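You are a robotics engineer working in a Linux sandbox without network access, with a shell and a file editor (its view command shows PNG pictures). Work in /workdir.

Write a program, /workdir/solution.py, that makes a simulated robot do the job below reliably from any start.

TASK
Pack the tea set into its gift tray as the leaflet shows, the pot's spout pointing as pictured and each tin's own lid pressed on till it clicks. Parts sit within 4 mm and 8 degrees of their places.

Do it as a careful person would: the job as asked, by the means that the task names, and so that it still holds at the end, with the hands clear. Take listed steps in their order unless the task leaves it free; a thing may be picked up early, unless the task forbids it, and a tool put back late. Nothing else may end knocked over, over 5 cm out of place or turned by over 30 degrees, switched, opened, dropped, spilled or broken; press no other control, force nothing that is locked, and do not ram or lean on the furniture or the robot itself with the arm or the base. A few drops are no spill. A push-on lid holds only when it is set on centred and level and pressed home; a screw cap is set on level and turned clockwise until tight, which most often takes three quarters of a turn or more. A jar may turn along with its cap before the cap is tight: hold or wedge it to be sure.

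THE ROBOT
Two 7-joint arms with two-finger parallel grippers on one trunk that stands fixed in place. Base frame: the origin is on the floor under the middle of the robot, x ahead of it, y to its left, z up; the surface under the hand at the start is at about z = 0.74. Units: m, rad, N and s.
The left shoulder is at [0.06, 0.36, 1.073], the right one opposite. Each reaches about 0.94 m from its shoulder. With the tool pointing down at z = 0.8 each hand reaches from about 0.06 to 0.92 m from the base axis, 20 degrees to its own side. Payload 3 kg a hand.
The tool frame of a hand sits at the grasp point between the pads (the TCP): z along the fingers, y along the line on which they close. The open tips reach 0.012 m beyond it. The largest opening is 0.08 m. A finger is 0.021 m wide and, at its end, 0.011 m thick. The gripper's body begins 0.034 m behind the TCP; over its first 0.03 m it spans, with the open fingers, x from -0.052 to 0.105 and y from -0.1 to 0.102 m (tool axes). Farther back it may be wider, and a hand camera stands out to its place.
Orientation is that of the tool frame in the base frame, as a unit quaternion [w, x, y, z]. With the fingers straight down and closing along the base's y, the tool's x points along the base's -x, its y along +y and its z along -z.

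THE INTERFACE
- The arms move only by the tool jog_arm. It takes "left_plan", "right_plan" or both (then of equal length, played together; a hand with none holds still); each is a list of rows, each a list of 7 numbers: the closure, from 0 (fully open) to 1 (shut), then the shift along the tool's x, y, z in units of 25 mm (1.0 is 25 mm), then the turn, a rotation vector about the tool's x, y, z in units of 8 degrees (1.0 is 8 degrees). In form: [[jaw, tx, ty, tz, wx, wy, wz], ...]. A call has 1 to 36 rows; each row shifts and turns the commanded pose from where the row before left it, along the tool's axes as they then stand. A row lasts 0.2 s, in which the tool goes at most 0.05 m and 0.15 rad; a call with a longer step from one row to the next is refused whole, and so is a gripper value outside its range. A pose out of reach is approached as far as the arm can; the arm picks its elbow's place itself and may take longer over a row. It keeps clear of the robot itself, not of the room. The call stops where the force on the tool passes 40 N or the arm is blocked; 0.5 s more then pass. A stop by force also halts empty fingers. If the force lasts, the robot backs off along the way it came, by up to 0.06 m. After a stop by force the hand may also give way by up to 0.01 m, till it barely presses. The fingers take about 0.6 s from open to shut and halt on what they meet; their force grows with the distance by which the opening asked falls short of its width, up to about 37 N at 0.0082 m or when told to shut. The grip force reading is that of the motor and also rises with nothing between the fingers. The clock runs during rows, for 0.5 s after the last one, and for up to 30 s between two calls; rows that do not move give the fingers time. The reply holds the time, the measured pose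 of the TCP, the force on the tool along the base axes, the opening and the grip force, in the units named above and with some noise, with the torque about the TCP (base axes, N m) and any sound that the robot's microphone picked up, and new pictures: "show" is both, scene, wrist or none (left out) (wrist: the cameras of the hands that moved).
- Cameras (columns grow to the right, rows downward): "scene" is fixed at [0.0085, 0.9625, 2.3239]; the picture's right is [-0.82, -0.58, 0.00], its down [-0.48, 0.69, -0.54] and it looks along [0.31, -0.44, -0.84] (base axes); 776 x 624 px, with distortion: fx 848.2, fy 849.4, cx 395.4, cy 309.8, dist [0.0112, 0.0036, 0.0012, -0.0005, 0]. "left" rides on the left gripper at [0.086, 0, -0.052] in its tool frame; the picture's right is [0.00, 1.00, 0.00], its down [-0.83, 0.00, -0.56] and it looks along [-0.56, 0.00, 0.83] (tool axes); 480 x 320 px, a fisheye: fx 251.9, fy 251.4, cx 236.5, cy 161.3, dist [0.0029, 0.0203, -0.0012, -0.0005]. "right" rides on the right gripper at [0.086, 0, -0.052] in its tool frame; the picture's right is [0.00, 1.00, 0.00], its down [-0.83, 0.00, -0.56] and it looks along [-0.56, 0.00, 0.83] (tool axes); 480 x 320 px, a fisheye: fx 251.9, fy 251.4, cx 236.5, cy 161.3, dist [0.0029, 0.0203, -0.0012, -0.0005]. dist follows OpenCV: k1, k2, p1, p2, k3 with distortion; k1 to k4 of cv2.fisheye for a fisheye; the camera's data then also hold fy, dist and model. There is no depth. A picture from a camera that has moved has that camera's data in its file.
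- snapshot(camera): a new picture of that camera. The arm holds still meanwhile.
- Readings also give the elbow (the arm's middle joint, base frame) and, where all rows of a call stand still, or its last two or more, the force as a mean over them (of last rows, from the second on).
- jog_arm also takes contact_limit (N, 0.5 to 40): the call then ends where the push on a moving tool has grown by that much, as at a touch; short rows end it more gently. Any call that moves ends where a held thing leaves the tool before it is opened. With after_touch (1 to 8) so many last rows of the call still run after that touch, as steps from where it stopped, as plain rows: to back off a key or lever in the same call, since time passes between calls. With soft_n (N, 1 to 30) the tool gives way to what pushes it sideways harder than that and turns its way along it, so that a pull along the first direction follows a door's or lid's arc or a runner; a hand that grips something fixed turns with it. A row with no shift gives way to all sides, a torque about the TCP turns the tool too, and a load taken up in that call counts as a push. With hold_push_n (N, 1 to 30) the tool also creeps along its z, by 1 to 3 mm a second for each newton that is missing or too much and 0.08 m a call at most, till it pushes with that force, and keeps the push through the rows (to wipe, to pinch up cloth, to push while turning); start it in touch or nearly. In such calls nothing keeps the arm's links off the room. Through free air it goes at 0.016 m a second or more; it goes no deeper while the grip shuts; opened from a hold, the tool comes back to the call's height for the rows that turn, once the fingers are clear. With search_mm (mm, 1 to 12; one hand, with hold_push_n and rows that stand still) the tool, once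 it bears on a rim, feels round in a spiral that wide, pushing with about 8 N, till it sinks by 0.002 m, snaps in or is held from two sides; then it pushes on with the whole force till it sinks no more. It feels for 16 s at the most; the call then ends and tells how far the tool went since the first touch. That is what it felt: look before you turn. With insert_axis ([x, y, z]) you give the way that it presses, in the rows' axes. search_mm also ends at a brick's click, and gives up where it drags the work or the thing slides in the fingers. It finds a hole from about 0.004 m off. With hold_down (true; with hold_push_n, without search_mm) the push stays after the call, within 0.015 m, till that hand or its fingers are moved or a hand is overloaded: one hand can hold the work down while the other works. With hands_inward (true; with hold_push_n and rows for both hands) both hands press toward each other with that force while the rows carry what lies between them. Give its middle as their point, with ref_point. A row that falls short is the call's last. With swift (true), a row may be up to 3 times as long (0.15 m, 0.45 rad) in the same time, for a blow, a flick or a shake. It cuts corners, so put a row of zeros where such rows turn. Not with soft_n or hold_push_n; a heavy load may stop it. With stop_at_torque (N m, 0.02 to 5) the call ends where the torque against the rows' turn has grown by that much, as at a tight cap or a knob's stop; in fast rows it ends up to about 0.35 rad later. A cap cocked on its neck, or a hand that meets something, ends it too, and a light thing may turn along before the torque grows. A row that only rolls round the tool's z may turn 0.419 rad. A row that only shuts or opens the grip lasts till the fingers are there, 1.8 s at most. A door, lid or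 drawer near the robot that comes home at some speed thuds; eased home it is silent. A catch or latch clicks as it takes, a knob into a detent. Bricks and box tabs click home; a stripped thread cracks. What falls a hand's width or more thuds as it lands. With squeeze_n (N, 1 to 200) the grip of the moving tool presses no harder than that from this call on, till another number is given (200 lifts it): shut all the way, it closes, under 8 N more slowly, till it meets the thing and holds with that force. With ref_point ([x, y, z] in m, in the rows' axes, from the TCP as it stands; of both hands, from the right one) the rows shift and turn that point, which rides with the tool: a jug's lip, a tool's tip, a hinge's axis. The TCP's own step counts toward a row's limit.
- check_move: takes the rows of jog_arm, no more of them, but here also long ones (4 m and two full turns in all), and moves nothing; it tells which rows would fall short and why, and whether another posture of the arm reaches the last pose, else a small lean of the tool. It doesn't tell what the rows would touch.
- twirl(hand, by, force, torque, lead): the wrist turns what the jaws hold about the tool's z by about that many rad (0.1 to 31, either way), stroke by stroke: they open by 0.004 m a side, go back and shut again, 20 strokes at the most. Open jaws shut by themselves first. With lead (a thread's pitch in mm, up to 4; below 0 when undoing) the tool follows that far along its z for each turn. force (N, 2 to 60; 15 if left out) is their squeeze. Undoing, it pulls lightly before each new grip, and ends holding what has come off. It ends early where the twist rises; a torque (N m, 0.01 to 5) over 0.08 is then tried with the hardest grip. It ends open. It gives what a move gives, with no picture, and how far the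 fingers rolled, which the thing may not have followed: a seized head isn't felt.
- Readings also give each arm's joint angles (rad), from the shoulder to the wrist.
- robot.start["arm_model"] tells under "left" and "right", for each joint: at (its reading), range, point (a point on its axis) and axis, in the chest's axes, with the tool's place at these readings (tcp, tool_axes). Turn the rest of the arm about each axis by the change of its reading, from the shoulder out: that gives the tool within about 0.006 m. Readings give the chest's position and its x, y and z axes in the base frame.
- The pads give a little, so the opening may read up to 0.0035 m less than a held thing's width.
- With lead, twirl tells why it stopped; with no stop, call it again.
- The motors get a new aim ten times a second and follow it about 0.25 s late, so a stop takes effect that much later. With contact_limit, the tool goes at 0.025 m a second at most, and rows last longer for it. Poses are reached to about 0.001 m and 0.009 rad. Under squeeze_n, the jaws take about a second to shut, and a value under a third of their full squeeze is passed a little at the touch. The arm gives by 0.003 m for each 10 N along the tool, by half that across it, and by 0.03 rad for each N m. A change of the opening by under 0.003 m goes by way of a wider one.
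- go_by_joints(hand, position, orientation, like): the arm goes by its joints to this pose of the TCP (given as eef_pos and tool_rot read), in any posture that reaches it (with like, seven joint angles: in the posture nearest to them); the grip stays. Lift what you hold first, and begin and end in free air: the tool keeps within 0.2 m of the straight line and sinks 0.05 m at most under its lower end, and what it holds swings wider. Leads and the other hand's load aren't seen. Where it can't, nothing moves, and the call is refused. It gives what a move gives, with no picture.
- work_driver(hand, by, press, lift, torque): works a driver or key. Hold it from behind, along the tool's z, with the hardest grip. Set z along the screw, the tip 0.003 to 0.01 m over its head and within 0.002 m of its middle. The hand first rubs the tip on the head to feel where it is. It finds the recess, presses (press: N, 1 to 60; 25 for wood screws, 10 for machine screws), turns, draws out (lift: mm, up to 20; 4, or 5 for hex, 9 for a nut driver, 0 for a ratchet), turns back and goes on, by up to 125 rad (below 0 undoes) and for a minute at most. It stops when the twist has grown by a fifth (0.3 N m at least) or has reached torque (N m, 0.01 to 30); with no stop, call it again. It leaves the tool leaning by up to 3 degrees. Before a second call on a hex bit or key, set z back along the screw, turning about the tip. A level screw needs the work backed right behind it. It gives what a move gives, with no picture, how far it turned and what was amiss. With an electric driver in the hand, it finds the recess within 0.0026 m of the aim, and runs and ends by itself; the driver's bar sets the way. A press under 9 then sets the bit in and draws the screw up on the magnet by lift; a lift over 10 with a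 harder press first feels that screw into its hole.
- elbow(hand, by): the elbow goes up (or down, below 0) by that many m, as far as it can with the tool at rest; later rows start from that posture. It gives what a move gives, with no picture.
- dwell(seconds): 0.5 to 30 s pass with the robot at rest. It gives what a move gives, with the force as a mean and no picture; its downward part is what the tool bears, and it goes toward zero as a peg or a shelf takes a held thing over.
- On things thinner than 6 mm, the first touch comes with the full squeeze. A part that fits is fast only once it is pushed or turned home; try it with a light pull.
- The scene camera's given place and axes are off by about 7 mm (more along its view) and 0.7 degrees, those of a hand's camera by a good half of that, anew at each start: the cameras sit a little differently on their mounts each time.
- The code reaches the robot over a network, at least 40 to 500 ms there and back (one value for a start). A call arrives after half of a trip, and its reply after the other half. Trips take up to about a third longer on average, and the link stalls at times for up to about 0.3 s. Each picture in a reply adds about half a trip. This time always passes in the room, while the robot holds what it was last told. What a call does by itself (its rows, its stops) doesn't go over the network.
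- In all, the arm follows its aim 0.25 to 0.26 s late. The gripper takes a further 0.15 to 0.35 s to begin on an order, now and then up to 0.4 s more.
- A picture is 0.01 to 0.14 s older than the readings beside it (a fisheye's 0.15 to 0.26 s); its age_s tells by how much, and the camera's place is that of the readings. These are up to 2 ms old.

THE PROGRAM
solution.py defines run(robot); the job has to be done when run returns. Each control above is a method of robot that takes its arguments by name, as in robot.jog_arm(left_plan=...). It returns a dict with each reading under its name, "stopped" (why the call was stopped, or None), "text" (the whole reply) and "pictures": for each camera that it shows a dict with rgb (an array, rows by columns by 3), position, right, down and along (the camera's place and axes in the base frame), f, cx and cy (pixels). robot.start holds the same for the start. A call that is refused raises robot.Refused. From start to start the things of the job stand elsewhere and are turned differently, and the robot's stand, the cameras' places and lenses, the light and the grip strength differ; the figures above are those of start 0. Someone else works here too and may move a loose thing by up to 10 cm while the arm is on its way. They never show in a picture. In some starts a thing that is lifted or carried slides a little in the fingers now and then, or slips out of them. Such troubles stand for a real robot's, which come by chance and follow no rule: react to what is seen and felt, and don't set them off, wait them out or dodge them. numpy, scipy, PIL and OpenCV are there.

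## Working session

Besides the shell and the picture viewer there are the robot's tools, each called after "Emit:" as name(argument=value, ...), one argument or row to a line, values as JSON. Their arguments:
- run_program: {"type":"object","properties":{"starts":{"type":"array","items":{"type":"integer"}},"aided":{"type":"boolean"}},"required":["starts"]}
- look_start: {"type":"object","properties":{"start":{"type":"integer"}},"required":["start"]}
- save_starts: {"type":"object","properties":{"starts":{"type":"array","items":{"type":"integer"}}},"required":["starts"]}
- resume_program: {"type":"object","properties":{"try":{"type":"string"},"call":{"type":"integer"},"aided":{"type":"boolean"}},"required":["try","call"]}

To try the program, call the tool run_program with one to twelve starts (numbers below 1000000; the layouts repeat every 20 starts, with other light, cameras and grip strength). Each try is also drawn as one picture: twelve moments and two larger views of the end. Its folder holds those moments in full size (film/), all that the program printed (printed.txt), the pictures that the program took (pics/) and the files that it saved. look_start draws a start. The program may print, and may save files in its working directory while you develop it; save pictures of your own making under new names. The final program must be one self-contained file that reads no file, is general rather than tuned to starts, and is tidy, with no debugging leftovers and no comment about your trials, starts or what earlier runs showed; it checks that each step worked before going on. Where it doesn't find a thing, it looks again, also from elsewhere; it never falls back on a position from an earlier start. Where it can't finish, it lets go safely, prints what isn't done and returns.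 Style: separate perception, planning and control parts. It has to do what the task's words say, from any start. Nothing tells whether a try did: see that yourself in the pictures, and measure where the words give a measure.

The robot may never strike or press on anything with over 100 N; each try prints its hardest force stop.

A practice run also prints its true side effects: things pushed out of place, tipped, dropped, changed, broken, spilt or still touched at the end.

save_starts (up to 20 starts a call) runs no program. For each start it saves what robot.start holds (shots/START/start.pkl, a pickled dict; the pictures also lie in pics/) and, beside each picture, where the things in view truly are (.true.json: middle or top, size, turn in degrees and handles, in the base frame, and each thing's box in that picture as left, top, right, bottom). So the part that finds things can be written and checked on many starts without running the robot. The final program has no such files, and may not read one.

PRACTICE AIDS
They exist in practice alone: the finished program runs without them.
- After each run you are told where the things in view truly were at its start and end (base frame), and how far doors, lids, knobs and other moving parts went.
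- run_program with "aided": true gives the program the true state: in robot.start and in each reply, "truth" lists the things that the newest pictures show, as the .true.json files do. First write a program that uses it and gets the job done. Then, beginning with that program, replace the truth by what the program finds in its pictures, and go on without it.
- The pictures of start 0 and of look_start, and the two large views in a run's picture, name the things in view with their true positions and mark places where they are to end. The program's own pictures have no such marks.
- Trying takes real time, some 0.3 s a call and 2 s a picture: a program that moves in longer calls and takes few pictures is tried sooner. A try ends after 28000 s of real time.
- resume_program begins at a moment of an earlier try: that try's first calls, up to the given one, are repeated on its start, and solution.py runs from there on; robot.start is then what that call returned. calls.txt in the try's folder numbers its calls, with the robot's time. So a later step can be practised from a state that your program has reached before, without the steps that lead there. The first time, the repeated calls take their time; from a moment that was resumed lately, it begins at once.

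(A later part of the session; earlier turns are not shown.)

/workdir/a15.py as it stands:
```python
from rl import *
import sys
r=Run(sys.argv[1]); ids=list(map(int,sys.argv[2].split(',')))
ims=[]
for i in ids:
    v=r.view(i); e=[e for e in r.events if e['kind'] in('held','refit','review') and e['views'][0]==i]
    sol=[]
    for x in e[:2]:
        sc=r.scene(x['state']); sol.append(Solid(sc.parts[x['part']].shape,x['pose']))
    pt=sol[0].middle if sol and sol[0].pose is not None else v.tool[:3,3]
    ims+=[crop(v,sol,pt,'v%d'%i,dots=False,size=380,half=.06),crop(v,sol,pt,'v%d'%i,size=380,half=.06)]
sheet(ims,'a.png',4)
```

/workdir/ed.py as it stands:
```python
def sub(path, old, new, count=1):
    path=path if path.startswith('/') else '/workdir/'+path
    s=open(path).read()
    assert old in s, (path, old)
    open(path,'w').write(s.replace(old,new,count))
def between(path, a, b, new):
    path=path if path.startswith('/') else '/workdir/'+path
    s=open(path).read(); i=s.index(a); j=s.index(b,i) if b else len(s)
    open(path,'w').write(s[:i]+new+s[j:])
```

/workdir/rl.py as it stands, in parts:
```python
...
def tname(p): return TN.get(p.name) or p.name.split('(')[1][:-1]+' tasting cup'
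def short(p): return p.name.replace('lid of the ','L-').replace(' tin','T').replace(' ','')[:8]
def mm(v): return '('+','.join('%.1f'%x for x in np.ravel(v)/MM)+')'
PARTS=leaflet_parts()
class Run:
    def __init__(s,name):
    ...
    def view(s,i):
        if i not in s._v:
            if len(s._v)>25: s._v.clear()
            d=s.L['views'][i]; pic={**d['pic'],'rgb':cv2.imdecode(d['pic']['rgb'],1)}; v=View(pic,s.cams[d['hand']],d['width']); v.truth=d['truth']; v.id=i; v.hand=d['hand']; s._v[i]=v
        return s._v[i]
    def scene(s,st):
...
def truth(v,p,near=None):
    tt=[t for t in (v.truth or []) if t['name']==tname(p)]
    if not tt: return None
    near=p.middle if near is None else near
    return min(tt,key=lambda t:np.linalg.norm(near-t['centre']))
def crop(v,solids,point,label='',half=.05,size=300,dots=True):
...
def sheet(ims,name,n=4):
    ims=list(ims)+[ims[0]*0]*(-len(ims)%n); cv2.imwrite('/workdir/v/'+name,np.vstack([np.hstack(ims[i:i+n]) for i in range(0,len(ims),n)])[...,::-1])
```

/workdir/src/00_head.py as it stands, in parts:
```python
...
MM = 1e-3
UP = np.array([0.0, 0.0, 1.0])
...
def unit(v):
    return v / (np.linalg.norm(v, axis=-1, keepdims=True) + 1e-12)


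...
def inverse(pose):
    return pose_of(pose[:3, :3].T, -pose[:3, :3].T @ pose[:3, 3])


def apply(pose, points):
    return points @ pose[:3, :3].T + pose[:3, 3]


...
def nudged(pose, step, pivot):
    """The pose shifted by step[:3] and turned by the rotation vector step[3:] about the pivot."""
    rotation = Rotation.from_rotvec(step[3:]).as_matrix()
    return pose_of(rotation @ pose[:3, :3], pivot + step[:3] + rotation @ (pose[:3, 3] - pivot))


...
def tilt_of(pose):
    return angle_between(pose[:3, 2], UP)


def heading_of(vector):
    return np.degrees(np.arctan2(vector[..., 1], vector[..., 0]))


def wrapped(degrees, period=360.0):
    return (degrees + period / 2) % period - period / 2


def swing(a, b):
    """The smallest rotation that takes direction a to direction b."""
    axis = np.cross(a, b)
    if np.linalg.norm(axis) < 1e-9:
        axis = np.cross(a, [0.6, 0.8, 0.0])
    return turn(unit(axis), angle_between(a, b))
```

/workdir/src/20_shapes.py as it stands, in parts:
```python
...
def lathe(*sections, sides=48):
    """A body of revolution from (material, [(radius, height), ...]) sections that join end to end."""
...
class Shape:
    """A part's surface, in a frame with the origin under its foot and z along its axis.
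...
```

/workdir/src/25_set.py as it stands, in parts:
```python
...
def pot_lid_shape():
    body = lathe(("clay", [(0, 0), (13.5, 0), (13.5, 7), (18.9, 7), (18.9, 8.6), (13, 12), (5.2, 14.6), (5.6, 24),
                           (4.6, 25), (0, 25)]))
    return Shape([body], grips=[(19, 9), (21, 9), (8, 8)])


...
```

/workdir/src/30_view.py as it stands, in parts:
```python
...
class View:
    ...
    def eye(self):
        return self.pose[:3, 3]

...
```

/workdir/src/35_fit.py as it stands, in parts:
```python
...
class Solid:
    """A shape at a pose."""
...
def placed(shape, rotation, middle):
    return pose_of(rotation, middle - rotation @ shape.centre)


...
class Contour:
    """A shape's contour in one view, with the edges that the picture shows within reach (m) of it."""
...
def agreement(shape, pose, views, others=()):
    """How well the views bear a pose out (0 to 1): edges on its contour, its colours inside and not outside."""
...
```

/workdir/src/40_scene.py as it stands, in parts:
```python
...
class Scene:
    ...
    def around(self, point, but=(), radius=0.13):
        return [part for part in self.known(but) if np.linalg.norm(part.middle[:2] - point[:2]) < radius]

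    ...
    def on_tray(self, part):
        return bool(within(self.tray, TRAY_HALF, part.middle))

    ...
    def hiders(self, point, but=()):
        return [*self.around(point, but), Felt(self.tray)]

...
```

```bash
cd /workdir && grep -A40 "advance L-pot" runs/012_start101/dev.txt | grep -v " track v\| seated\|review [jgbrct]" | cut -c1-170 | head -110
```

```text
 679 == advance L-pot
 708    review L-pot v41 0.73 moved (-1.0,-0.8,2.7) tilt 0 err(-0.2,-0.2,2.3) tilt 0/0
 709    move L-pot right final from [ 0.71 -0.14] pitch 0>0 head 50>51 w 11.2 gaps (7.0,7.0)
 717    refit L-pot v43 0.65 moved (-0.0,-0.1,-0.0) tilt 0 err(-0.2,-0.4,1.4) tilt 0/0
 720    feel touched False miss (-0.1,-0.9,1.6) F [0.2, 0.0, -0.2]
 724    grip w 10.6 f 16.4
 737    held L-pot v44 0.64 moved (3.0,2.5,-5.6) tilt 1 err(1.8,1.8,-4.1) tilt 1/1
 737    refit pot v44 0.68 moved (0.1,-1.4,0.0) tilt 0 err(0.1,-1.2,0.0) tilt 0/0 yaw 1
 743    held L-pot v45 0.71 moved (0.1,-0.1,0.0) tilt 0 err(1.8,1.7,-5.1) tilt 0/0
 743    refit pot v45 0.72 moved (0.0,-0.1,0.0) tilt 0 err(-0.3,-1.0,-0.1) tilt 0/0 yaw 1
 753    feel touched True miss (0.8,-0.5,2.9) F [0.6, 0.5, 0.5]
 760    refit L-pot v46 0.51 moved (1.8,3.1,0.4) tilt 0 err(2.2,3.6,-4.0) tilt 0/0
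 760 == advance L-pot
 782    review L-pot v47 0.46 moved (-2.6,-3.8,-3.5) tilt 177 err(-0.4,-0.2,-7.5) tilt 177/0
 788    move L-pot left SPOT [0.6  0.36] from [0.55 0.12] pitch 7>7 head -141>-90 w 37.8 gaps (3.0,7.0)
 809    refit L-pot v49 0.43 moved (0.6,0.9,-1.3) tilt 177 err(0.3,0.8,-8.7) tilt 177/0
 813    feel touched False miss (-1.5,0.0,-1.2) F [-0.9, -0.6, 0.1]
 817    grip w 37.7 f 12.3
 829    held L-pot v50 0.62 moved (0.2,-0.9,-1.7) tilt 178 err(0.5,-0.2,-9.0) tilt 178/0
 837    feel touched False miss (0.7,-1.2,-1.5) F [0.5, -0.6, -0.3]
 843    held L-pot v51 0.62 moved (0.1,-0.2,-0.6) tilt 177 err(0.3,0.2,-9.7) tilt 177/1
 855    feel touched False miss (0.0,1.4,-0.2) F [-0.3, -0.3, -1.7]
 861    held L-pot v52 0.64 moved (-0.0,-0.2,-0.3) tilt 177 err(0.6,-0.8,-10.1) tilt 177/2
 868    feel touched False miss (-0.5,-0.9,-0.6) F [-0.5, -0.1, -1.0]
 875    held L-pot v53 0.65 moved (0.0,-0.1,-0.2) tilt 177 err(0.3,-0.8,-9.9) tilt 177/2
 886    feel touched False miss (-0.1,-0.3,0.9) F [0.2, -0.8, -0.1]
 890    held L-pot v54 0.65 moved (0.0,-0.0,-0.0) tilt 177 err(-0.3,-1.3,-9.5) tilt 177/2
 899    feel touched False miss (0.0,0.8,-0.3) F [0.6, 0.0, 0.4]
 902    SETBACK Setback the lid of the pot does not go down into its place
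 907 == set_aside
 921    held L-pot v55 0.63 moved (-0.1,-0.0,0.1) tilt 177 err(1.3,0.0,-10.0) tilt 177/2
 931    feel touched False miss (0.7,-0.5,1.1) F [-0.1, 1.0, -0.2]
 937    held L-pot v56 0.63 moved (0.0,-0.0,-0.0) tilt 177 err(0.6,-1.1,-10.2) tilt 177/1
 947    feel touched False miss (0.5,-0.6,0.0) F [-0.3, -0.1, 0.5]
 952    held L-pot v57 0.63 moved (0.0,-0.0,0.0) tilt 177 err(0.7,-0.2,-9.5) tilt 177/1
 959    feel touched False miss (-0.3,-1.6,-0.1) F [-1.2, 0.5, 0.1]
 963    held L-pot v58 0.63 moved (-0.0,0.0,0.0) tilt 176 err(0.8,-0.8,-9.7) tilt 176/2
 973    feel touched False miss (-1.2,2.1,0.0) F [0.9, 0.1, 0.1]
 977    held L-pot v59 0.64 moved (0.0,-0.0,-0.0) tilt 177 err(1.1,-1.1,-9.4) tilt 177/1
 984    feel touched False miss (-0.7,-0.3,0.1) F [0.6, 0.2, -0.3]
 987    SETBACK Setback the lid of the pot does not go down into its place
 992 == set_aside
1002    held L-pot v60 0.63 moved (-0.0,0.1,0.1) tilt 177 err(0.6,-0.7,-10.2) tilt 177/2
1013    feel touched False miss (1.2,1.1,-0.2) F [-0.1, 0.3, -0.5]
1017    held L-pot v61 0.63 moved (0.1,-0.0,-0.0) tilt 177 err(0.8,-0.7,-10.1) tilt 177/2
1028    feel touched False miss (0.7,-2.1,-0.1) F [-0.4, -0.3, -0.3]
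1034    held L-pot v62 0.62 moved (0.0,-0.0,-0.0) tilt 177 err(1.1,-0.2,-10.2) tilt 177/1
1046    feel touched False miss (-1.7,-0.1,1.8) F [0.1, 0.1, -0.6]
1051    held L-pot v63 0.64 moved (-0.0,0.0,0.0) tilt 176 err(0.5,-0.0,-9.8) tilt 176/2
1064    feel touched False miss (-0.2,-0.4,-1.4) F [0.4, -0.3, 0.3]
1069    held L-pot v64 0.63 moved (-0.0,0.0,0.0) tilt 176 err(0.7,-0.4,-10.1) tilt 176/2
--
1196 == advance L-pot
1229    review L-pot v72 0.74 moved (0.2,-0.2,-1.9) tilt 179 err(-0.1,0.3,-7.1) tilt 179/0
1233    move L-pot left SPOT [0.56 0.38] from [0.52 0.34] pitch -14>60 head 54>81 w 37.8 gaps (7.0,7.0)
1247    refit L-pot v74 0.49 moved (0.8,0.5,-1.1) tilt 178 err(0.6,0.7,-8.2) tilt 178/0
1252    feel touched False miss (0.2,-0.2,0.1) F [0.1, -0.1, 0.6]
1255    grip w 37.7 f 12.3
1265    held L-pot v75 0.29 moved (0.1,1.6,-6.9) tilt 126 err(0.1,-6.6,-9.5) tilt 126/78
1272    held L-pot v76 0.34 moved (-0.0,-0.2,-0.5) tilt 105 err(-0.7,-9.9,-7.0) tilt 105/99
1279    feel touched True miss (-0.2,-1.1,17.9) F [-0.2, -0.5, 0.4]
1286    held L-pot v77 0.34 moved (-0.0,-0.2,-0.3) tilt 105 err(-0.8,-9.7,-7.0) tilt 105/99
1295    feel touched True miss (0.1,0.8,16.0) F [0.0, 0.2, -0.6]
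1300    held L-pot v78 0.34 moved (-0.0,-0.1,-0.2) tilt 105 err(-0.6,-10.1,-7.9) tilt 105/99
1307    feel touched True miss (-1.0,-0.8,16.4) F [0.4, 0.1, 0.2]
1313    held L-pot v79 0.34 moved (-0.0,-0.1,-0.1) tilt 105 err(-1.6,-9.6,-7.5) tilt 105/99
1329    feel touched True miss (-0.2,0.9,14.6) F [0.7, -0.4, 0.1]
1338 == advance L-pot
1364    review L-pot v80 0.45 moved (-9.9,21.1,-13.7) tilt 138 err(-2.6,-3.6,0.5) tilt 138/135
1369    move L-pot left SPOT [0.53 0.36] from [0.55 0.39] pitch 23>-25 head -96>-108 w 37.8 gaps (7.0,7.0)
1382    refit L-pot v82 0.26 moved (-0.8,-0.7,-0.7) tilt 138 err(-3.4,-4.3,-0.1) tilt 138/135
1382    SETBACK Setback the lid of the pot is no longer where it was
1387 == advance L-pot
1414    review L-pot v83 0.72 moved (2.1,3.8,1.1) tilt 136 err(-0.5,0.2,1.6) tilt 136/135
1419    move L-pot left SPOT [0.56 0.37] from [0.55 0.39] pitch -16>60 head -157>99 w 37.7 gaps (7.0,7.0)
1436    refit L-pot v85 0.45 moved (-0.7,-0.2,-0.5) tilt 138 err(-1.2,0.0,1.1) tilt 138/135
1441    feel touched False miss (1.2,1.1,-0.3) F [0.2, 0.4, -0.2]
1445    grip w 37.8 f 12.9
1472    held L-pot v86 0.63 moved (-0.1,-1.8,-8.6) tilt 47 err(1.0,-0.7,-9.5) tilt 47/57
1478    held L-pot v87 0.72 moved (-0.1,0.0,-0.1) tilt 59 err(0.1,2.0,-9.3) tilt 59/70
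1485    feel touched False miss (0.8,0.3,-0.5) F [0.0, 0.2, -0.4]
1490    held L-pot v88 0.73 moved (0.0,-0.0,0.2) tilt 60 err(0.2,1.7,-8.5) tilt 60/70
1498    feel touched False miss (-0.1,0.1,1.2) F [0.3, -0.1, 0.0]
1504    held L-pot v89 0.72 moved (0.0,-0.0,-0.0) tilt 60 err(-0.1,1.9,-8.6) tilt 60/70
1511    feel touched False miss (1.2,-1.2,-0.4) F [0.2, -0.5, 0.5]
1515    held L-pot v90 0.72 moved (-0.0,-0.0,0.1) tilt 60 err(0.7,1.4,-8.9) tilt 60/70
1522    feel touched False miss (-0.9,0.1,-0.8) F [0.6, -0.5, -0.7]
1527    held L-pot v91 0.72 moved (-0.0,0.0,-0.1) tilt 60 err(0.6,2.0,-9.2) tilt 60/70
1534    feel touched False miss (0.5,-1.2,2.1) F [0.3, 0.0, 0.4]
1537    SETBACK Setback the lid of the pot does not go down into its place
1542 == set_aside
1553    held L-pot v92 0.72 moved (0.0,-0.0,0.0) tilt 60 err(1.7,1.4,-8.7) tilt 60/70
1564    feel touched False miss (-0.3,0.4,-0.1) F [-0.7, 0.4, 0.5]
1569    held L-pot v93 0.72 moved (0.0,0.0,-0.1) tilt 60 err(1.4,1.2,-8.8) tilt 60/71
1578    feel touched False miss (-1.6,-0.7,-1.4) F [0.8, 0.0, 0.9]
1583    held L-pot v94 0.72 moved (0.0,-0.0,0.0) tilt 60 err(1.3,1.3,-9.2) tilt 60/71
1593    feel touched False miss (-1.4,-1.1,-0.2) F [-0.8, 1.0, 0.1]
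1598    held L-pot v95 0.71 moved (-0.0,-0.0,-0.0) tilt 60 err(0.9,1.2,-9.0) tilt 60/71
1608    feel touched False miss (-2.0,1.0,1.3) F [0.5, 0.6, -1.1]
1614    held L-pot v96 0.71 moved (0.0,-0.0,-0.0) tilt 60 err(1.7,1.4,-8.7) tilt 60/71
1624    feel touched False miss (0.7,-1.1,0.5) F [1.0, 0.6, 1.3]
1628    SETBACK Setback the lid of the pot does not go down into its place
1633 == set_aside
1642    held L-pot v97 0.71 moved (0.0,-0.0,0.1) tilt 60 err(1.0,2.0,-8.8) tilt 60/71
1650    feel touched False miss (0.2,0.9,1.0) F [-0.1, 0.0, 0.4]
1656    held L-pot v98 0.72 moved (0.0,-0.0,0.0) tilt 60 err(1.7,1.5,-8.8) tilt 60/71
1664    feel touched False miss (-0.2,-0.7,-0.9) F [1.2, -1.0, -0.5]
1669    held L-pot v99 0.71 moved (-0.0,0.0,-0.1) tilt 60 err(1.7,1.3,-8.7) tilt 60/71
1676    feel touched False miss (-1.0,1.2,-0.9) F [-1.0, -0.4, -0.6]
1682    held L-pot v100 0.71 moved (0.0,-0.0,-0.1) tilt 60 err(0.9,1.8,-9.3) tilt 60/71
```

```bash
cd /workdir && python a15.py 012_start101 41,43,44,45,46,47,72,83
```

```text
(no output)
```

View /workdir/v/a.png

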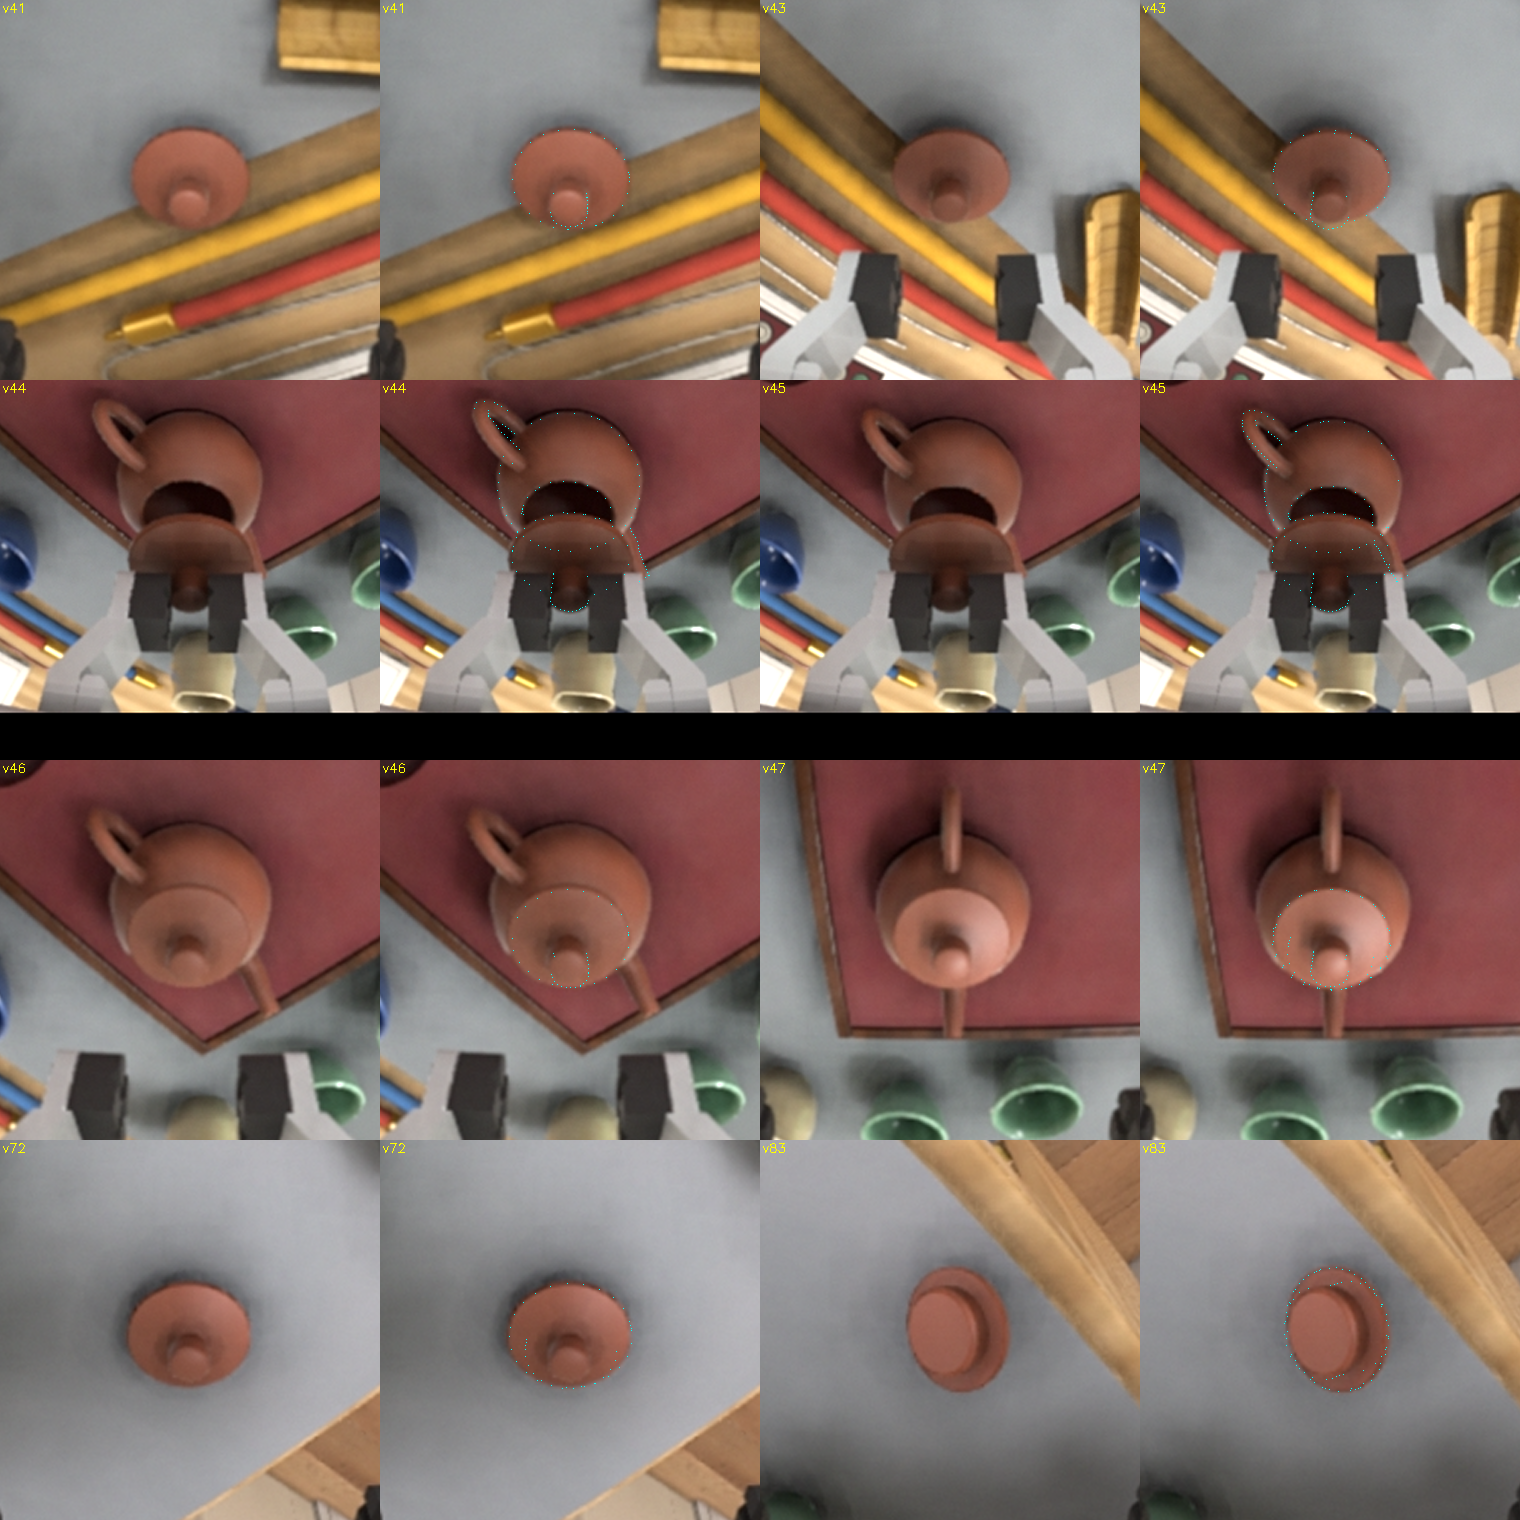

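```bash
cd /workdir && cat > a17.py <<'E'
from rl import *
import sys
ims=[]
for name,ids in (('012_start101',(75,76,80,83,84,86,87,44)),('012_start115',(41,42,45,46)),('012_start109',(41,42,43,44))):
    r=Run(name)
    for i in ids:
        v=r.view(i); t=[t for t in v.truth if t['name']=='small clay pot lid']
        if t: ims.append(crop(v,[],np.array(t[0]['centre']),'%s v%d tilt %.0f'%(name[-3:],i,t[0].get('tilt',0)),size=380,half=.03))
print(t)
sheet(ims,'a.png',4)
E
python a17.py; cat a7.py
```

```text
[{'name': 'small clay pot lid', 'centre': [0.451, 0.17, 0.808], 'size': [0.039, 0.039, 0.025], 'yaw': 179.0, 'tilt': 0, 'foot_top_z': [0.795, 0.82]}]
from rl import *
import collections,sys
out=collections.defaultdict(lambda:collections.defaultdict(list)); Z=collections.defaultdict(list)
for name in ['011_start5','011_start0','011_start8','011_start3']:
    R=Run(name)
    for e in R.ev('refit'):
        sc=R.scene(e['state']); p=sc.parts[e['part']]
        if len(e['views'])==3 and not e['args'] and tilt_of(e['pose'])<2 and not sc.on_tray(p) and ' tin' not in p.name:
            vs=[R.view(i) for i in e['views']]; t=truth(vs[0],p)
            if not t or t['tilt']>1: continue
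            others=sc.hiders(p.middle,[p]); sh=p.shape; key=p.name if 'cup' not in p.name else p.name[7:-1]
            pose=e['pose'].copy(); free=fit_shape(sh,pose,vs,(3,2,1.5,1.5),spread(5,.1,.7),others); pose[2,3]=t['foot_top_z'][0]
            pose=fit_shape(sh,pose,vs,(3,2,1.5,1.5),spread((5,5,.02),.1,.7),others)
            Z[key].append(((free[2,3]-pose[2,3])/MM,(pose[:3,3]-t['centre'])@unit(np.mean([v.tool[:3,0] for v in vs],0)*[1,1,0])/MM,agreement(sh,free,vs,others),agreement(sh,pose,vs,others)))
            for v in vs:
                c=Contour(sh,pose,v,2*MM,others); l=apply(inverse(pose),c.points)/MM; r=np.hypot(l[:,0],l[:,1]) if not sh.long else abs(l[:,1]); d=c.directions@pose[:3,:3]
                rad=(d[:,:2]*unit(l[:,:2])).sum(1) if not sh.long else d[:,1]*np.sign(l[:,1]); ang=np.round(np.degrees(np.arctan2(d[:,2],rad))/45).astype(int)*45
                for k,o,s in zip(zip((l[:,2]//4*4).astype(int),(r//4*4).astype(int),ang),c.offsets/c.scale/MM,c.strength): out[key][k].append((o,s))
for key in out:
    print(key,len(Z[key]),'zfree,xerr,score free,fixed',np.mean(Z[key],0),np.std(Z[key],0)[:2]); n=sum(map(len,out[key].values()))
    print('   ',' | '.join('z%d r%d a%d: %.2f s%.2f'%(*k,np.median(np.array(v)[:,0]),np.median(np.array(v)[:,1])) for k,v in sorted(out[key].items()) if len(v)>.025*n))
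```

View /workdir/v/a.png

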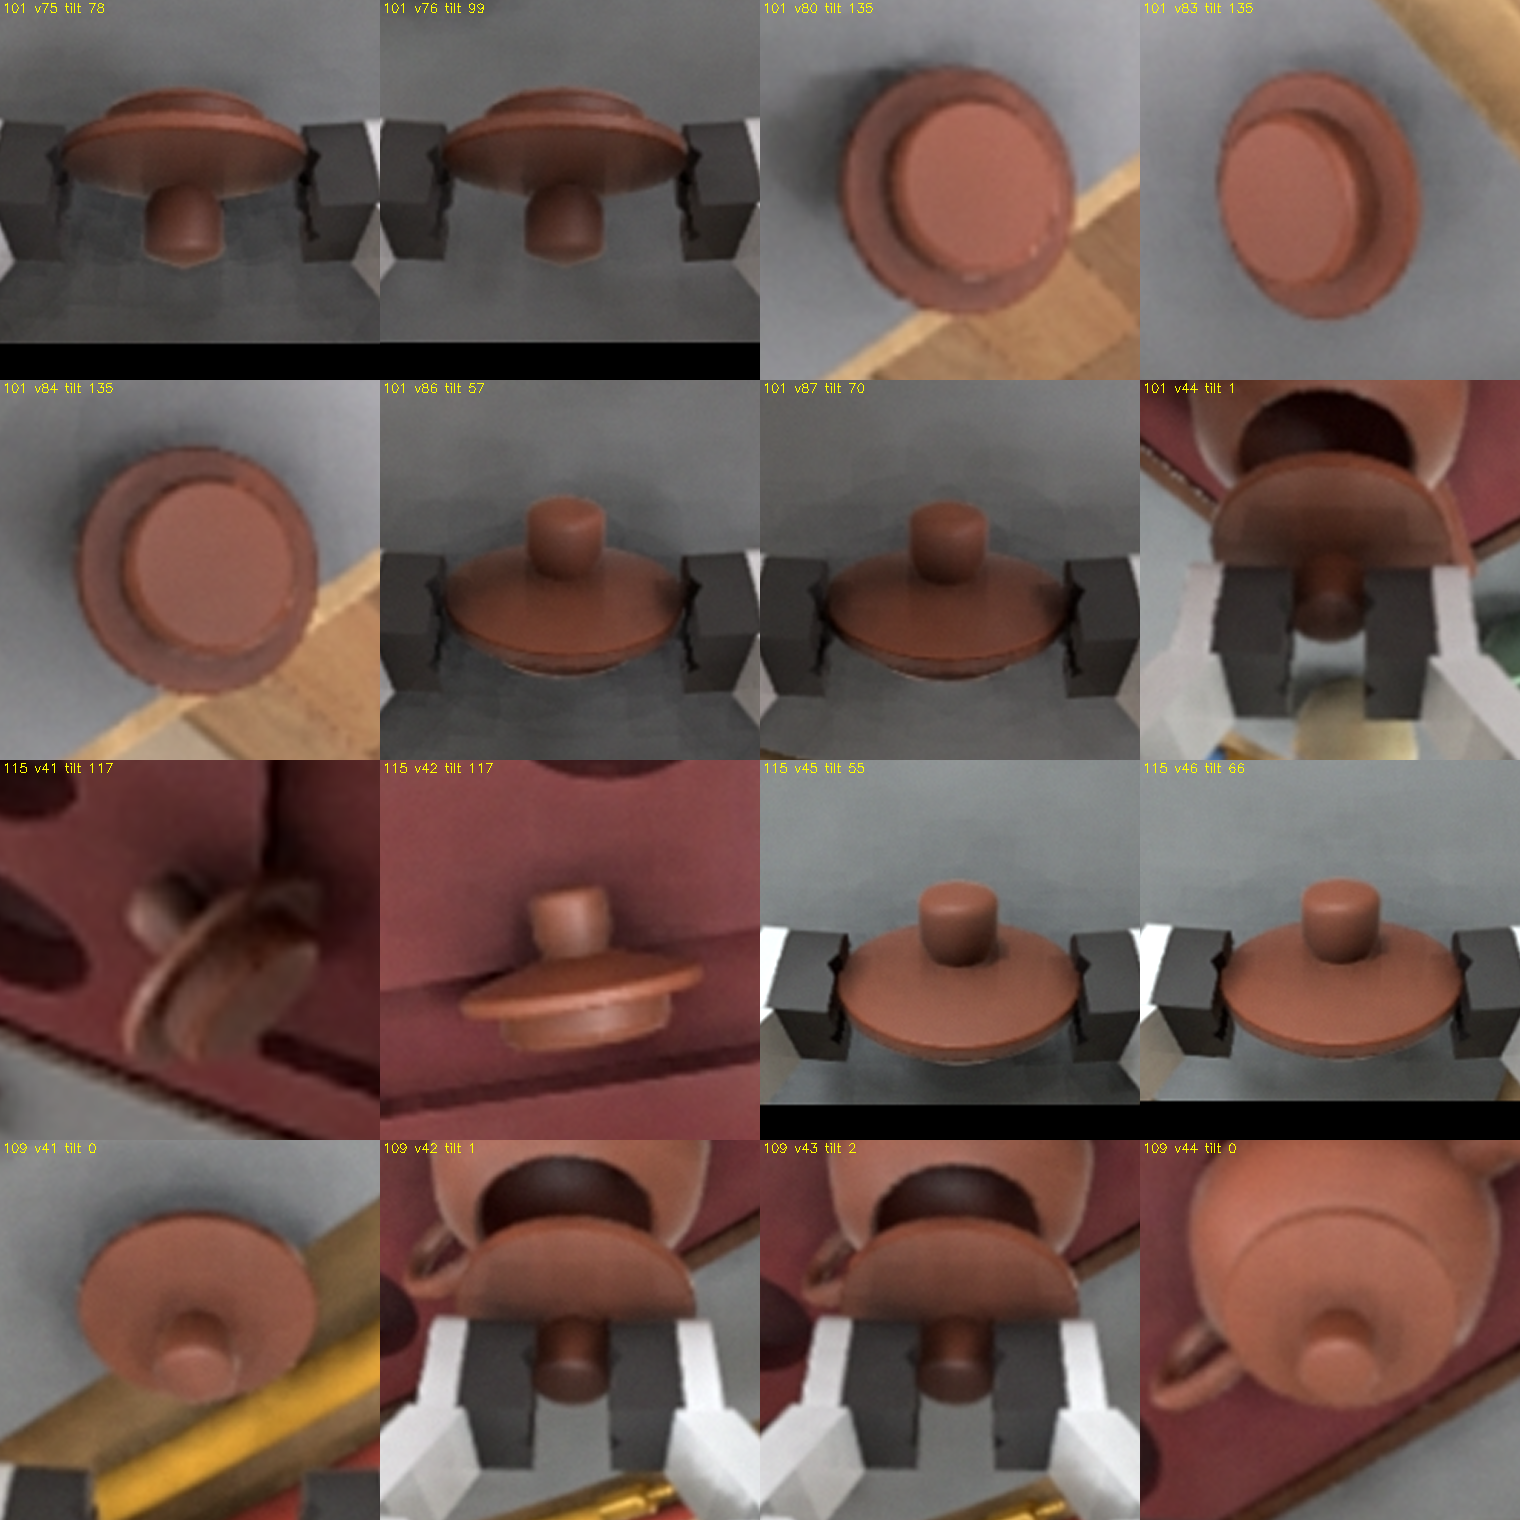

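```bash
cd /workdir && cat > a18.py <<'E'
"""joint fit of a lathe profile to logged views"""
from rl import *
import sys
def gather(match,extra=(),per=3):
    out=[]
    for d in sorted(glob.glob('runs/012_*')):
        r=Run(d[5:]); n={}
        for e in r.events:
            if e['kind'] not in('held','refit') or e['pose'] is None: continue
            name=e['state']['names'][e['part']]
            if not match(name): continue
            sc=r.scene(e['state']); p=sc.parts[e['part']]; V=r.L['views'][e['views'][0]]
            tt=[t for t in V['truth'] or [] if t['name']==tname(p)]
            if not tt: continue
            t=min(tt,key=lambda t:np.linalg.norm(apply(e['pose'],p.shape.centre)-t['centre']))
            if abs(t.get('tilt',0)-tilt_of(e['pose']))>12 or np.linalg.norm(apply(e['pose'],p.shape.centre)-t['centre'])>.012: continue
            key=(e['kind'],len(e['views']),sc.on_tray(p),t.get('tilt',0)//15)
            n[key]=n.get(key,0)+1
            if n[key]>1 or (len(e['views'])==1 and e['kind']=='refit') or (sc.on_tray(p) and e['kind']=='refit' and t.get('tilt',0)<20): continue
            others=sc.around(p.middle,[p]) if e['kind']=='held' else sc.hiders(p.middle,[p])
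            R=e['pose'][:3,:3] if t.get('tilt',0)>1 else swing(e['pose'][:3,2],UP)@e['pose'][:3,:3]
            out.append(dict(views=[r.view(i) for i in e['views']],others=others,pose=placed(p.shape,R,np.array(t['centre'])),t=t,kind=e['kind'],run=d[-3:]))
    return out
def solve(data,make,prof,fixed,iters=5,sig=1.0):
    prof=np.array(prof,float); p0=prof.copy(); n=prof.size
    for it in range(iters):
        sh=make(prof); H=np.eye(n)/sig**2; g=(p0-prof).ravel()/sig**2; sc=[]; back=[]
        for i,j in fixed: H[2*i+j,2*i+j]+=1e6
        for D in data:
            pose=D['pose']; pivot=apply(pose,sh.centre); reach=(4,3,2,1.5,1.5,1.5,1.5)[it]*MM
            cs=[Contour(sh,pose,v,reach,D['others']) for v in D['views']]
            P=np.concatenate([c.points for c in cs]); N=np.concatenate([c.directions for c in cs]); S=np.concatenate([c.scale for c in cs])*MM
            if not len(P): back.append(None); continue
            l=apply(inverse(pose),P)/MM; d=N@pose[:3,:3]; rz=np.c_[np.hypot(l[:,0],l[:,1]),l[:,2]]; nn=np.c_[(d[:,:2]*unit(l[:,:2])).sum(1),d[:,2]]
            a,b=prof[:-1],prof[1:]; tt=np.clip(((rz[:,None]-a)*(b-a)).sum(-1)/((b-a)**2).sum(-1),0,1); dist=np.linalg.norm(rz[:,None]-a-tt[...,None]*(b-a),axis=-1); k=dist.argmin(1); ii=np.arange(len(k)); t=tt[ii,k]; on=dist[ii,k]<.5
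            J=np.zeros((len(k),len(prof),2)); J[ii,k]+=(1-t)[:,None]*nn; J[ii,k+1]+=t[:,None]*nn; J=J.reshape(len(k),-1)*(S*on)[:,None]
            K=np.c_[S[:,None]*np.c_[N,np.cross((P-pivot)/MM,N)],block_diag(*[c.normals for c in cs])]
            o=np.concatenate([c.offsets for c in cs]); w=np.concatenate([c.strength*40*c.visible/max(len(c.strength),1)/(1+(c.offsets/(c.reach/2.5))**2) for c in cs])
            up=D['t'].get('tilt',0)<=1
            pr=np.r_[np.array([1.2,1.2,.6])**-2.,np.radians([.5 if up else 5]*2+[3])**-2.,np.ones(2*len(cs))*1.5]
            pull=np.zeros(len(pr)); pull[:3]=(np.array(D['t']['centre'])-pivot)/MM*pr[:3]
            A=K.T@(K*w[:,None])+np.diag(pr); B=K.T@(J*w[:,None]); c=K.T@(w*o)+pull; Ai=np.linalg.inv(A)
            H+=J.T@(J*w[:,None])-B.T@Ai@B; g+=J.T@(w*o)-B.T@Ai@c; back.append((Ai,B,c,pivot)); sc.append(agreement(sh,pose,D['views'],D['others']))
        step=np.linalg.solve(H,g) if it>0 else np.zeros(n); prof=prof+step.reshape(-1,2)
        for D,b in zip(data,back):
            if b: s=b[0]@(b[2]-b[1]@step); D['pose']=nudged(D['pose'],np.r_[s[:3]*MM,s[3:6]],b[3])
        print(it,'score %.3f'%np.mean(sc),[tuple(map(float,x)) for x in prof.round(1)])
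    for kind in('held','refit'):
        E=np.array([(apply(D['pose'],sh.centre)-D['t']['centre'])/MM for D in data if D['kind']==kind]); print(kind,len(E),E.mean(0),E.std(0))
    return prof
if __name__=='__main__':
    w=sys.argv[1]
    if w=='potlid':
        data=gather(lambda n:n=='lid of the pot')
        make=lambda p:Shape([lathe(('clay',[tuple(x) for x in p]))],grips=[(19,9)])
        prof=solve(data,make,[(0,0),(13,0),(13.5,7),(18.9,7),(18.9,8.6),(13,11.5),(4.8,13.5),(5.6,17),(5.6,22.5),(4,24),(0,25)],[(0,0),(0,1),(1,1),(10,0),(10,1)],7)
    if w=='tinlid':
        data=gather(lambda n:n=='lid of the green tin' )
        make=lambda p:Shape([lathe(('green',[tuple(x) for x in p]))],grips=[(19,9)])
        prof=solve(data,make,[(0, 11.2), (17.2, 11.2), (17.2, 0), (18.6, 0), (18.6, 11.6), (17.5, 12.7), (0, 12.7)],[(0,0),(0,1),(1,0),(1,1),(2,0),(2,1),(6,0),(6,1)],6)
    sh=make(prof); sheet([crop(D['views'][0],[Solid(sh,D['pose'])],apply(D['pose'],sh.centre),D['run'],size=300,half=.03) for D in sorted(data,key=lambda D:-D['t'].get('tilt',0))[:15]],'a.png',5)
E
time python a18.py potlid
```

```text
0 score 0.619 [(0.0, 0.0), (13.0, 0.0), (13.5, 7.0), (18.9, 7.0), (18.9, 8.6), (13.0, 11.5), (4.8, 13.5), (5.6, 17.0), (5.6, 22.5), (4.0, 24.0), (0.0, 25.0)]
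1 score 0.692 [(0.0, -0.0), (12.7, 0.0), (14.4, 7.2), (19.0, 7.1), (19.1, 8.4), (12.9, 11.2), (5.0, 14.0), (5.2, 17.2), (5.8, 22.8), (4.0, 23.3), (-0.0, 25.0)]
2 score 0.710 [(0.0, -0.0), (12.5, 0.0), (14.6, 7.4), (19.0, 7.1), (19.1, 8.5), (12.9, 11.2), (5.4, 13.8), (5.1, 17.0), (5.8, 22.6), (3.5, 22.8), (-0.0, 25.0)]
3 score 0.698 [(0.0, -0.0), (12.4, 0.0), (14.4, 6.8), (18.9, 7.0), (19.1, 8.6), (12.9, 11.1), (5.4, 13.7), (5.2, 17.0), (5.8, 22.4), (3.9, 23.0), (0.0, 25.0)]
4 score 0.702 [(0.0, -0.0), (12.4, 0.0), (14.5, 6.9), (18.9, 7.0), (19.1, 8.7), (12.9, 11.1), (5.4, 13.7), (5.2, 17.0), (5.8, 22.4), (3.7, 23.2), (-0.0, 25.0)]
5 score 0.709 [(0.0, -0.0), (12.3, 0.0), (14.8, 7.0), (18.8, 6.9), (19.1, 8.7), (12.9, 11.2), (5.4, 13.7), (5.2, 17.0), (5.7, 22.5), (3.7, 23.3), (0.0, 25.0)]
6 score 0.714 [(0.0, -0.0), (12.3, 0.0), (15.0, 7.0), (18.8, 6.9), (19.1, 8.7), (12.9, 11.1), (5.4, 13.6), (5.3, 17.0), (5.7, 22.5), (3.7, 23.3), (-0.0, 25.0)]
held 17 [ 0.25  0.04 -0.23] [0.67 0.75 0.19]
refit 28 [0.04 0.1  0.21] [0.45 0.57 0.2 ]
real	0m58.337s
user	0m57.523s
sys	0m1.868s
```

View /workdir/v/a.png

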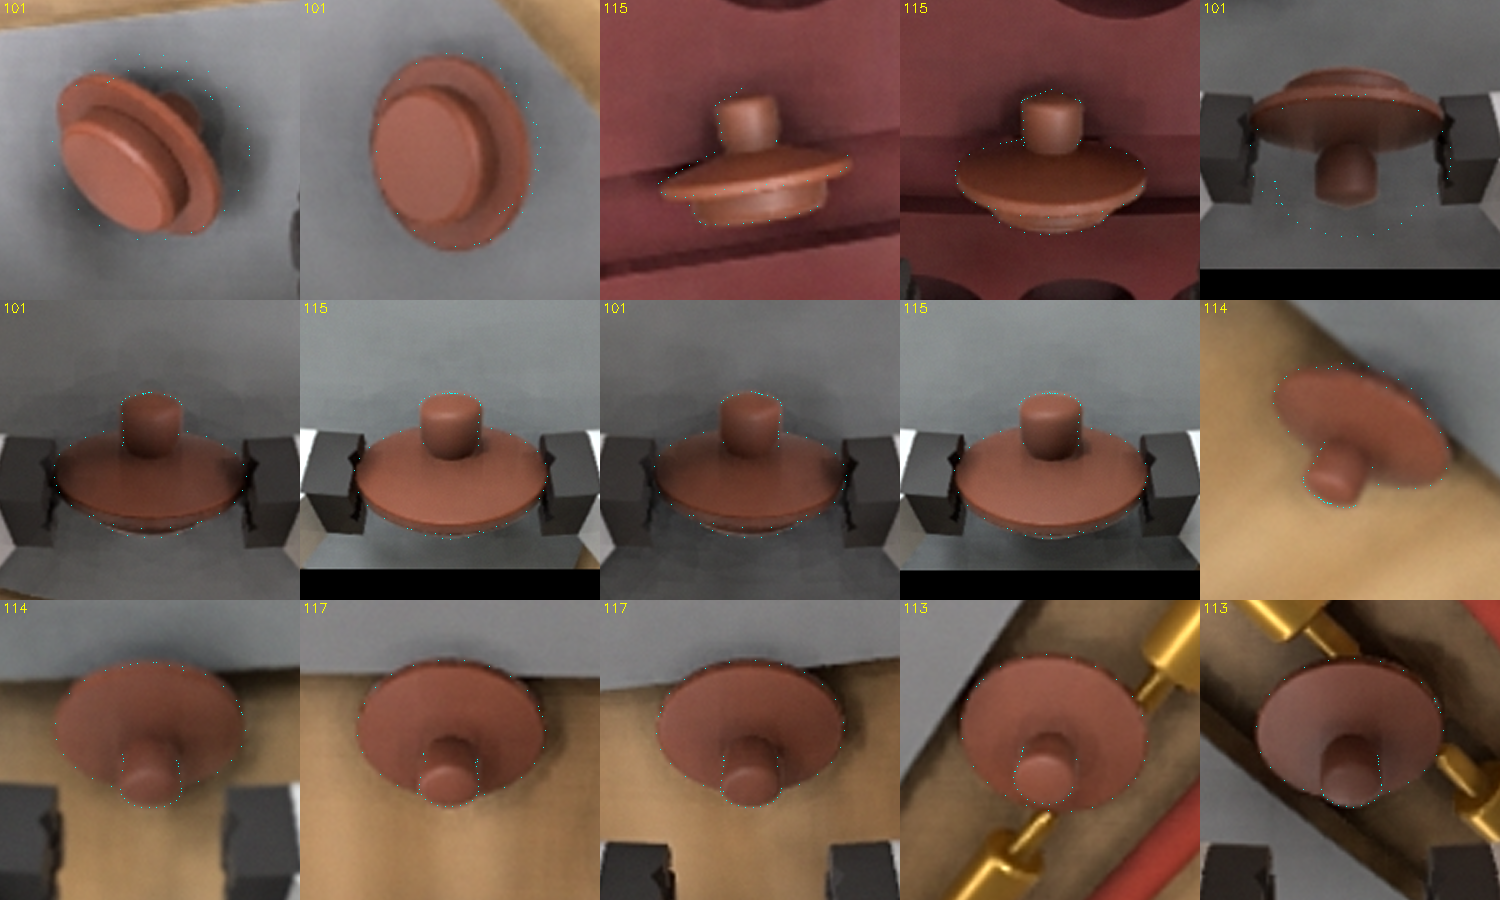

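```bash
cd /workdir && python - <<'E'
from ed import *
between('src/20_shapes.py','def pot_lid_shape','    return Shape([body], grips=[(19','''def pot_lid_shape():
    body = lathe(("clay", [(0, 0), (12.3, 0), (13.3, 1), (13.3, 7), (19, 7), (19.1, 8.6), (12.9, 11.1), (5.2, 13.6),
                           (5.3, 17), (5.7, 22.4), (3.7, 23.5), (0, 24.8)]))
''')
E
for s in 101 102 109 110 112 113 114 115 116 117 118 119; do echo -n "$s: "; for p in jug tortoise; do grep -E "(review|refit|held) $p v" runs/012_start$s/dev.txt | grep yaw | head -6 | awk '{printf "%s%s ", substr($2,1,3), $NF}'; echo -n " | "; done; echo; done
cat > a19.py <<'E'
from rl import *
import sys
ims=[]
for name in sys.argv[2].split(','):
    r=Run('012_start'+name); n=0
    for e in r.events:
        if e['kind'] in('held','refit') and e['state']['names'][e['part']]==sys.argv[1] and n<4:
            p=next(p for p in PARTS if p.name==sys.argv[1])
            ids=e['views'][:1] if n else e['views'][:2]
            for i in ids:
                if n>=5: break
                v=r.view(i); s=Solid(p.shape,e['pose']); t=truth(v,p,s.middle); n+=1
                ims.append(crop(v,[s],s.middle,'%s %s v%d %.0f'%(name,e['kind'],i,wrapped(heading_of(s.pose[:3,0])-t['yaw'],360) if t else 99),size=380,half=.04))
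    ims+=[ims[0]*0]*(-len(ims)%4)
sheet(ims,'a.png',4)
E
python a19.py jug 114,119,102,109
```

```text
101: rev-2 ref-2 hel-2 hel-2 ref-1 rev4  | rev0 ref-0 hel1 hel1 ref1 rev2  | 
102: rev-4 ref-4 hel-3 ref-3 rev-3 rev-3  | rev-1 ref-1 hel-7 ref-6 rev-6 rev-6  | 
109: rev5 ref4 hel5 ref4 rev4 rev4  | rev-2 ref-1 hel-1 ref-1 rev-1 rev-1  | 
110: rev6 ref6 hel5 ref5 rev4 rev4  | rev1 ref1 hel1 hel1 ref1 rev1  | 
112: rev0 ref0 hel1 ref2 rev2 rev1  | rev1 ref1 hel0 ref0 rev0 rev-0  | 
113: rev-5 ref-4 hel-4 ref-3 rev-3 rev-3  | rev-0 ref-0 hel-1 hel-1 ref-0 rev-0  | 
114: rev12 ref12 hel11 hel11 ref11 rev11  | rev1 ref1 hel-9 ref-9 rev-8 rev-8  | 
115: rev2 ref2 hel3 ref2 rev2 rev2  | rev-2 ref-2 hel-1 ref-1 rev-1 rev-1  | 
116: rev2 ref2 hel2 ref2 rev2 rev2  | rev1 ref1 hel1 hel0 hel1 hel2  | 
117: rev-5 ref-5 hel-1 ref-1 rev-1 rev-1  | rev-0 ref-0 hel-5 hel-13 ref-18 rev-1  | 
118: rev2 ref2 hel1 ref1 rev1 rev1  | rev-1 ref-1 hel-1 hel-1 rev-1 ref-1  | 
119: rev8 ref8 hel7 ref7 rev7 rev7  | rev2 ref1 hel1 ref1 rev1 rev1  | Traceback (most recent call last):
  File "<stdin>", line 2, in <module>
  File "/workdir/ed.py", line 8, in between
    s=open(path).read(); i=s.index(a); j=s.index(b,i) if b else len(s)
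                           ~~~~~~~^^^
ValueError: substring not found
```

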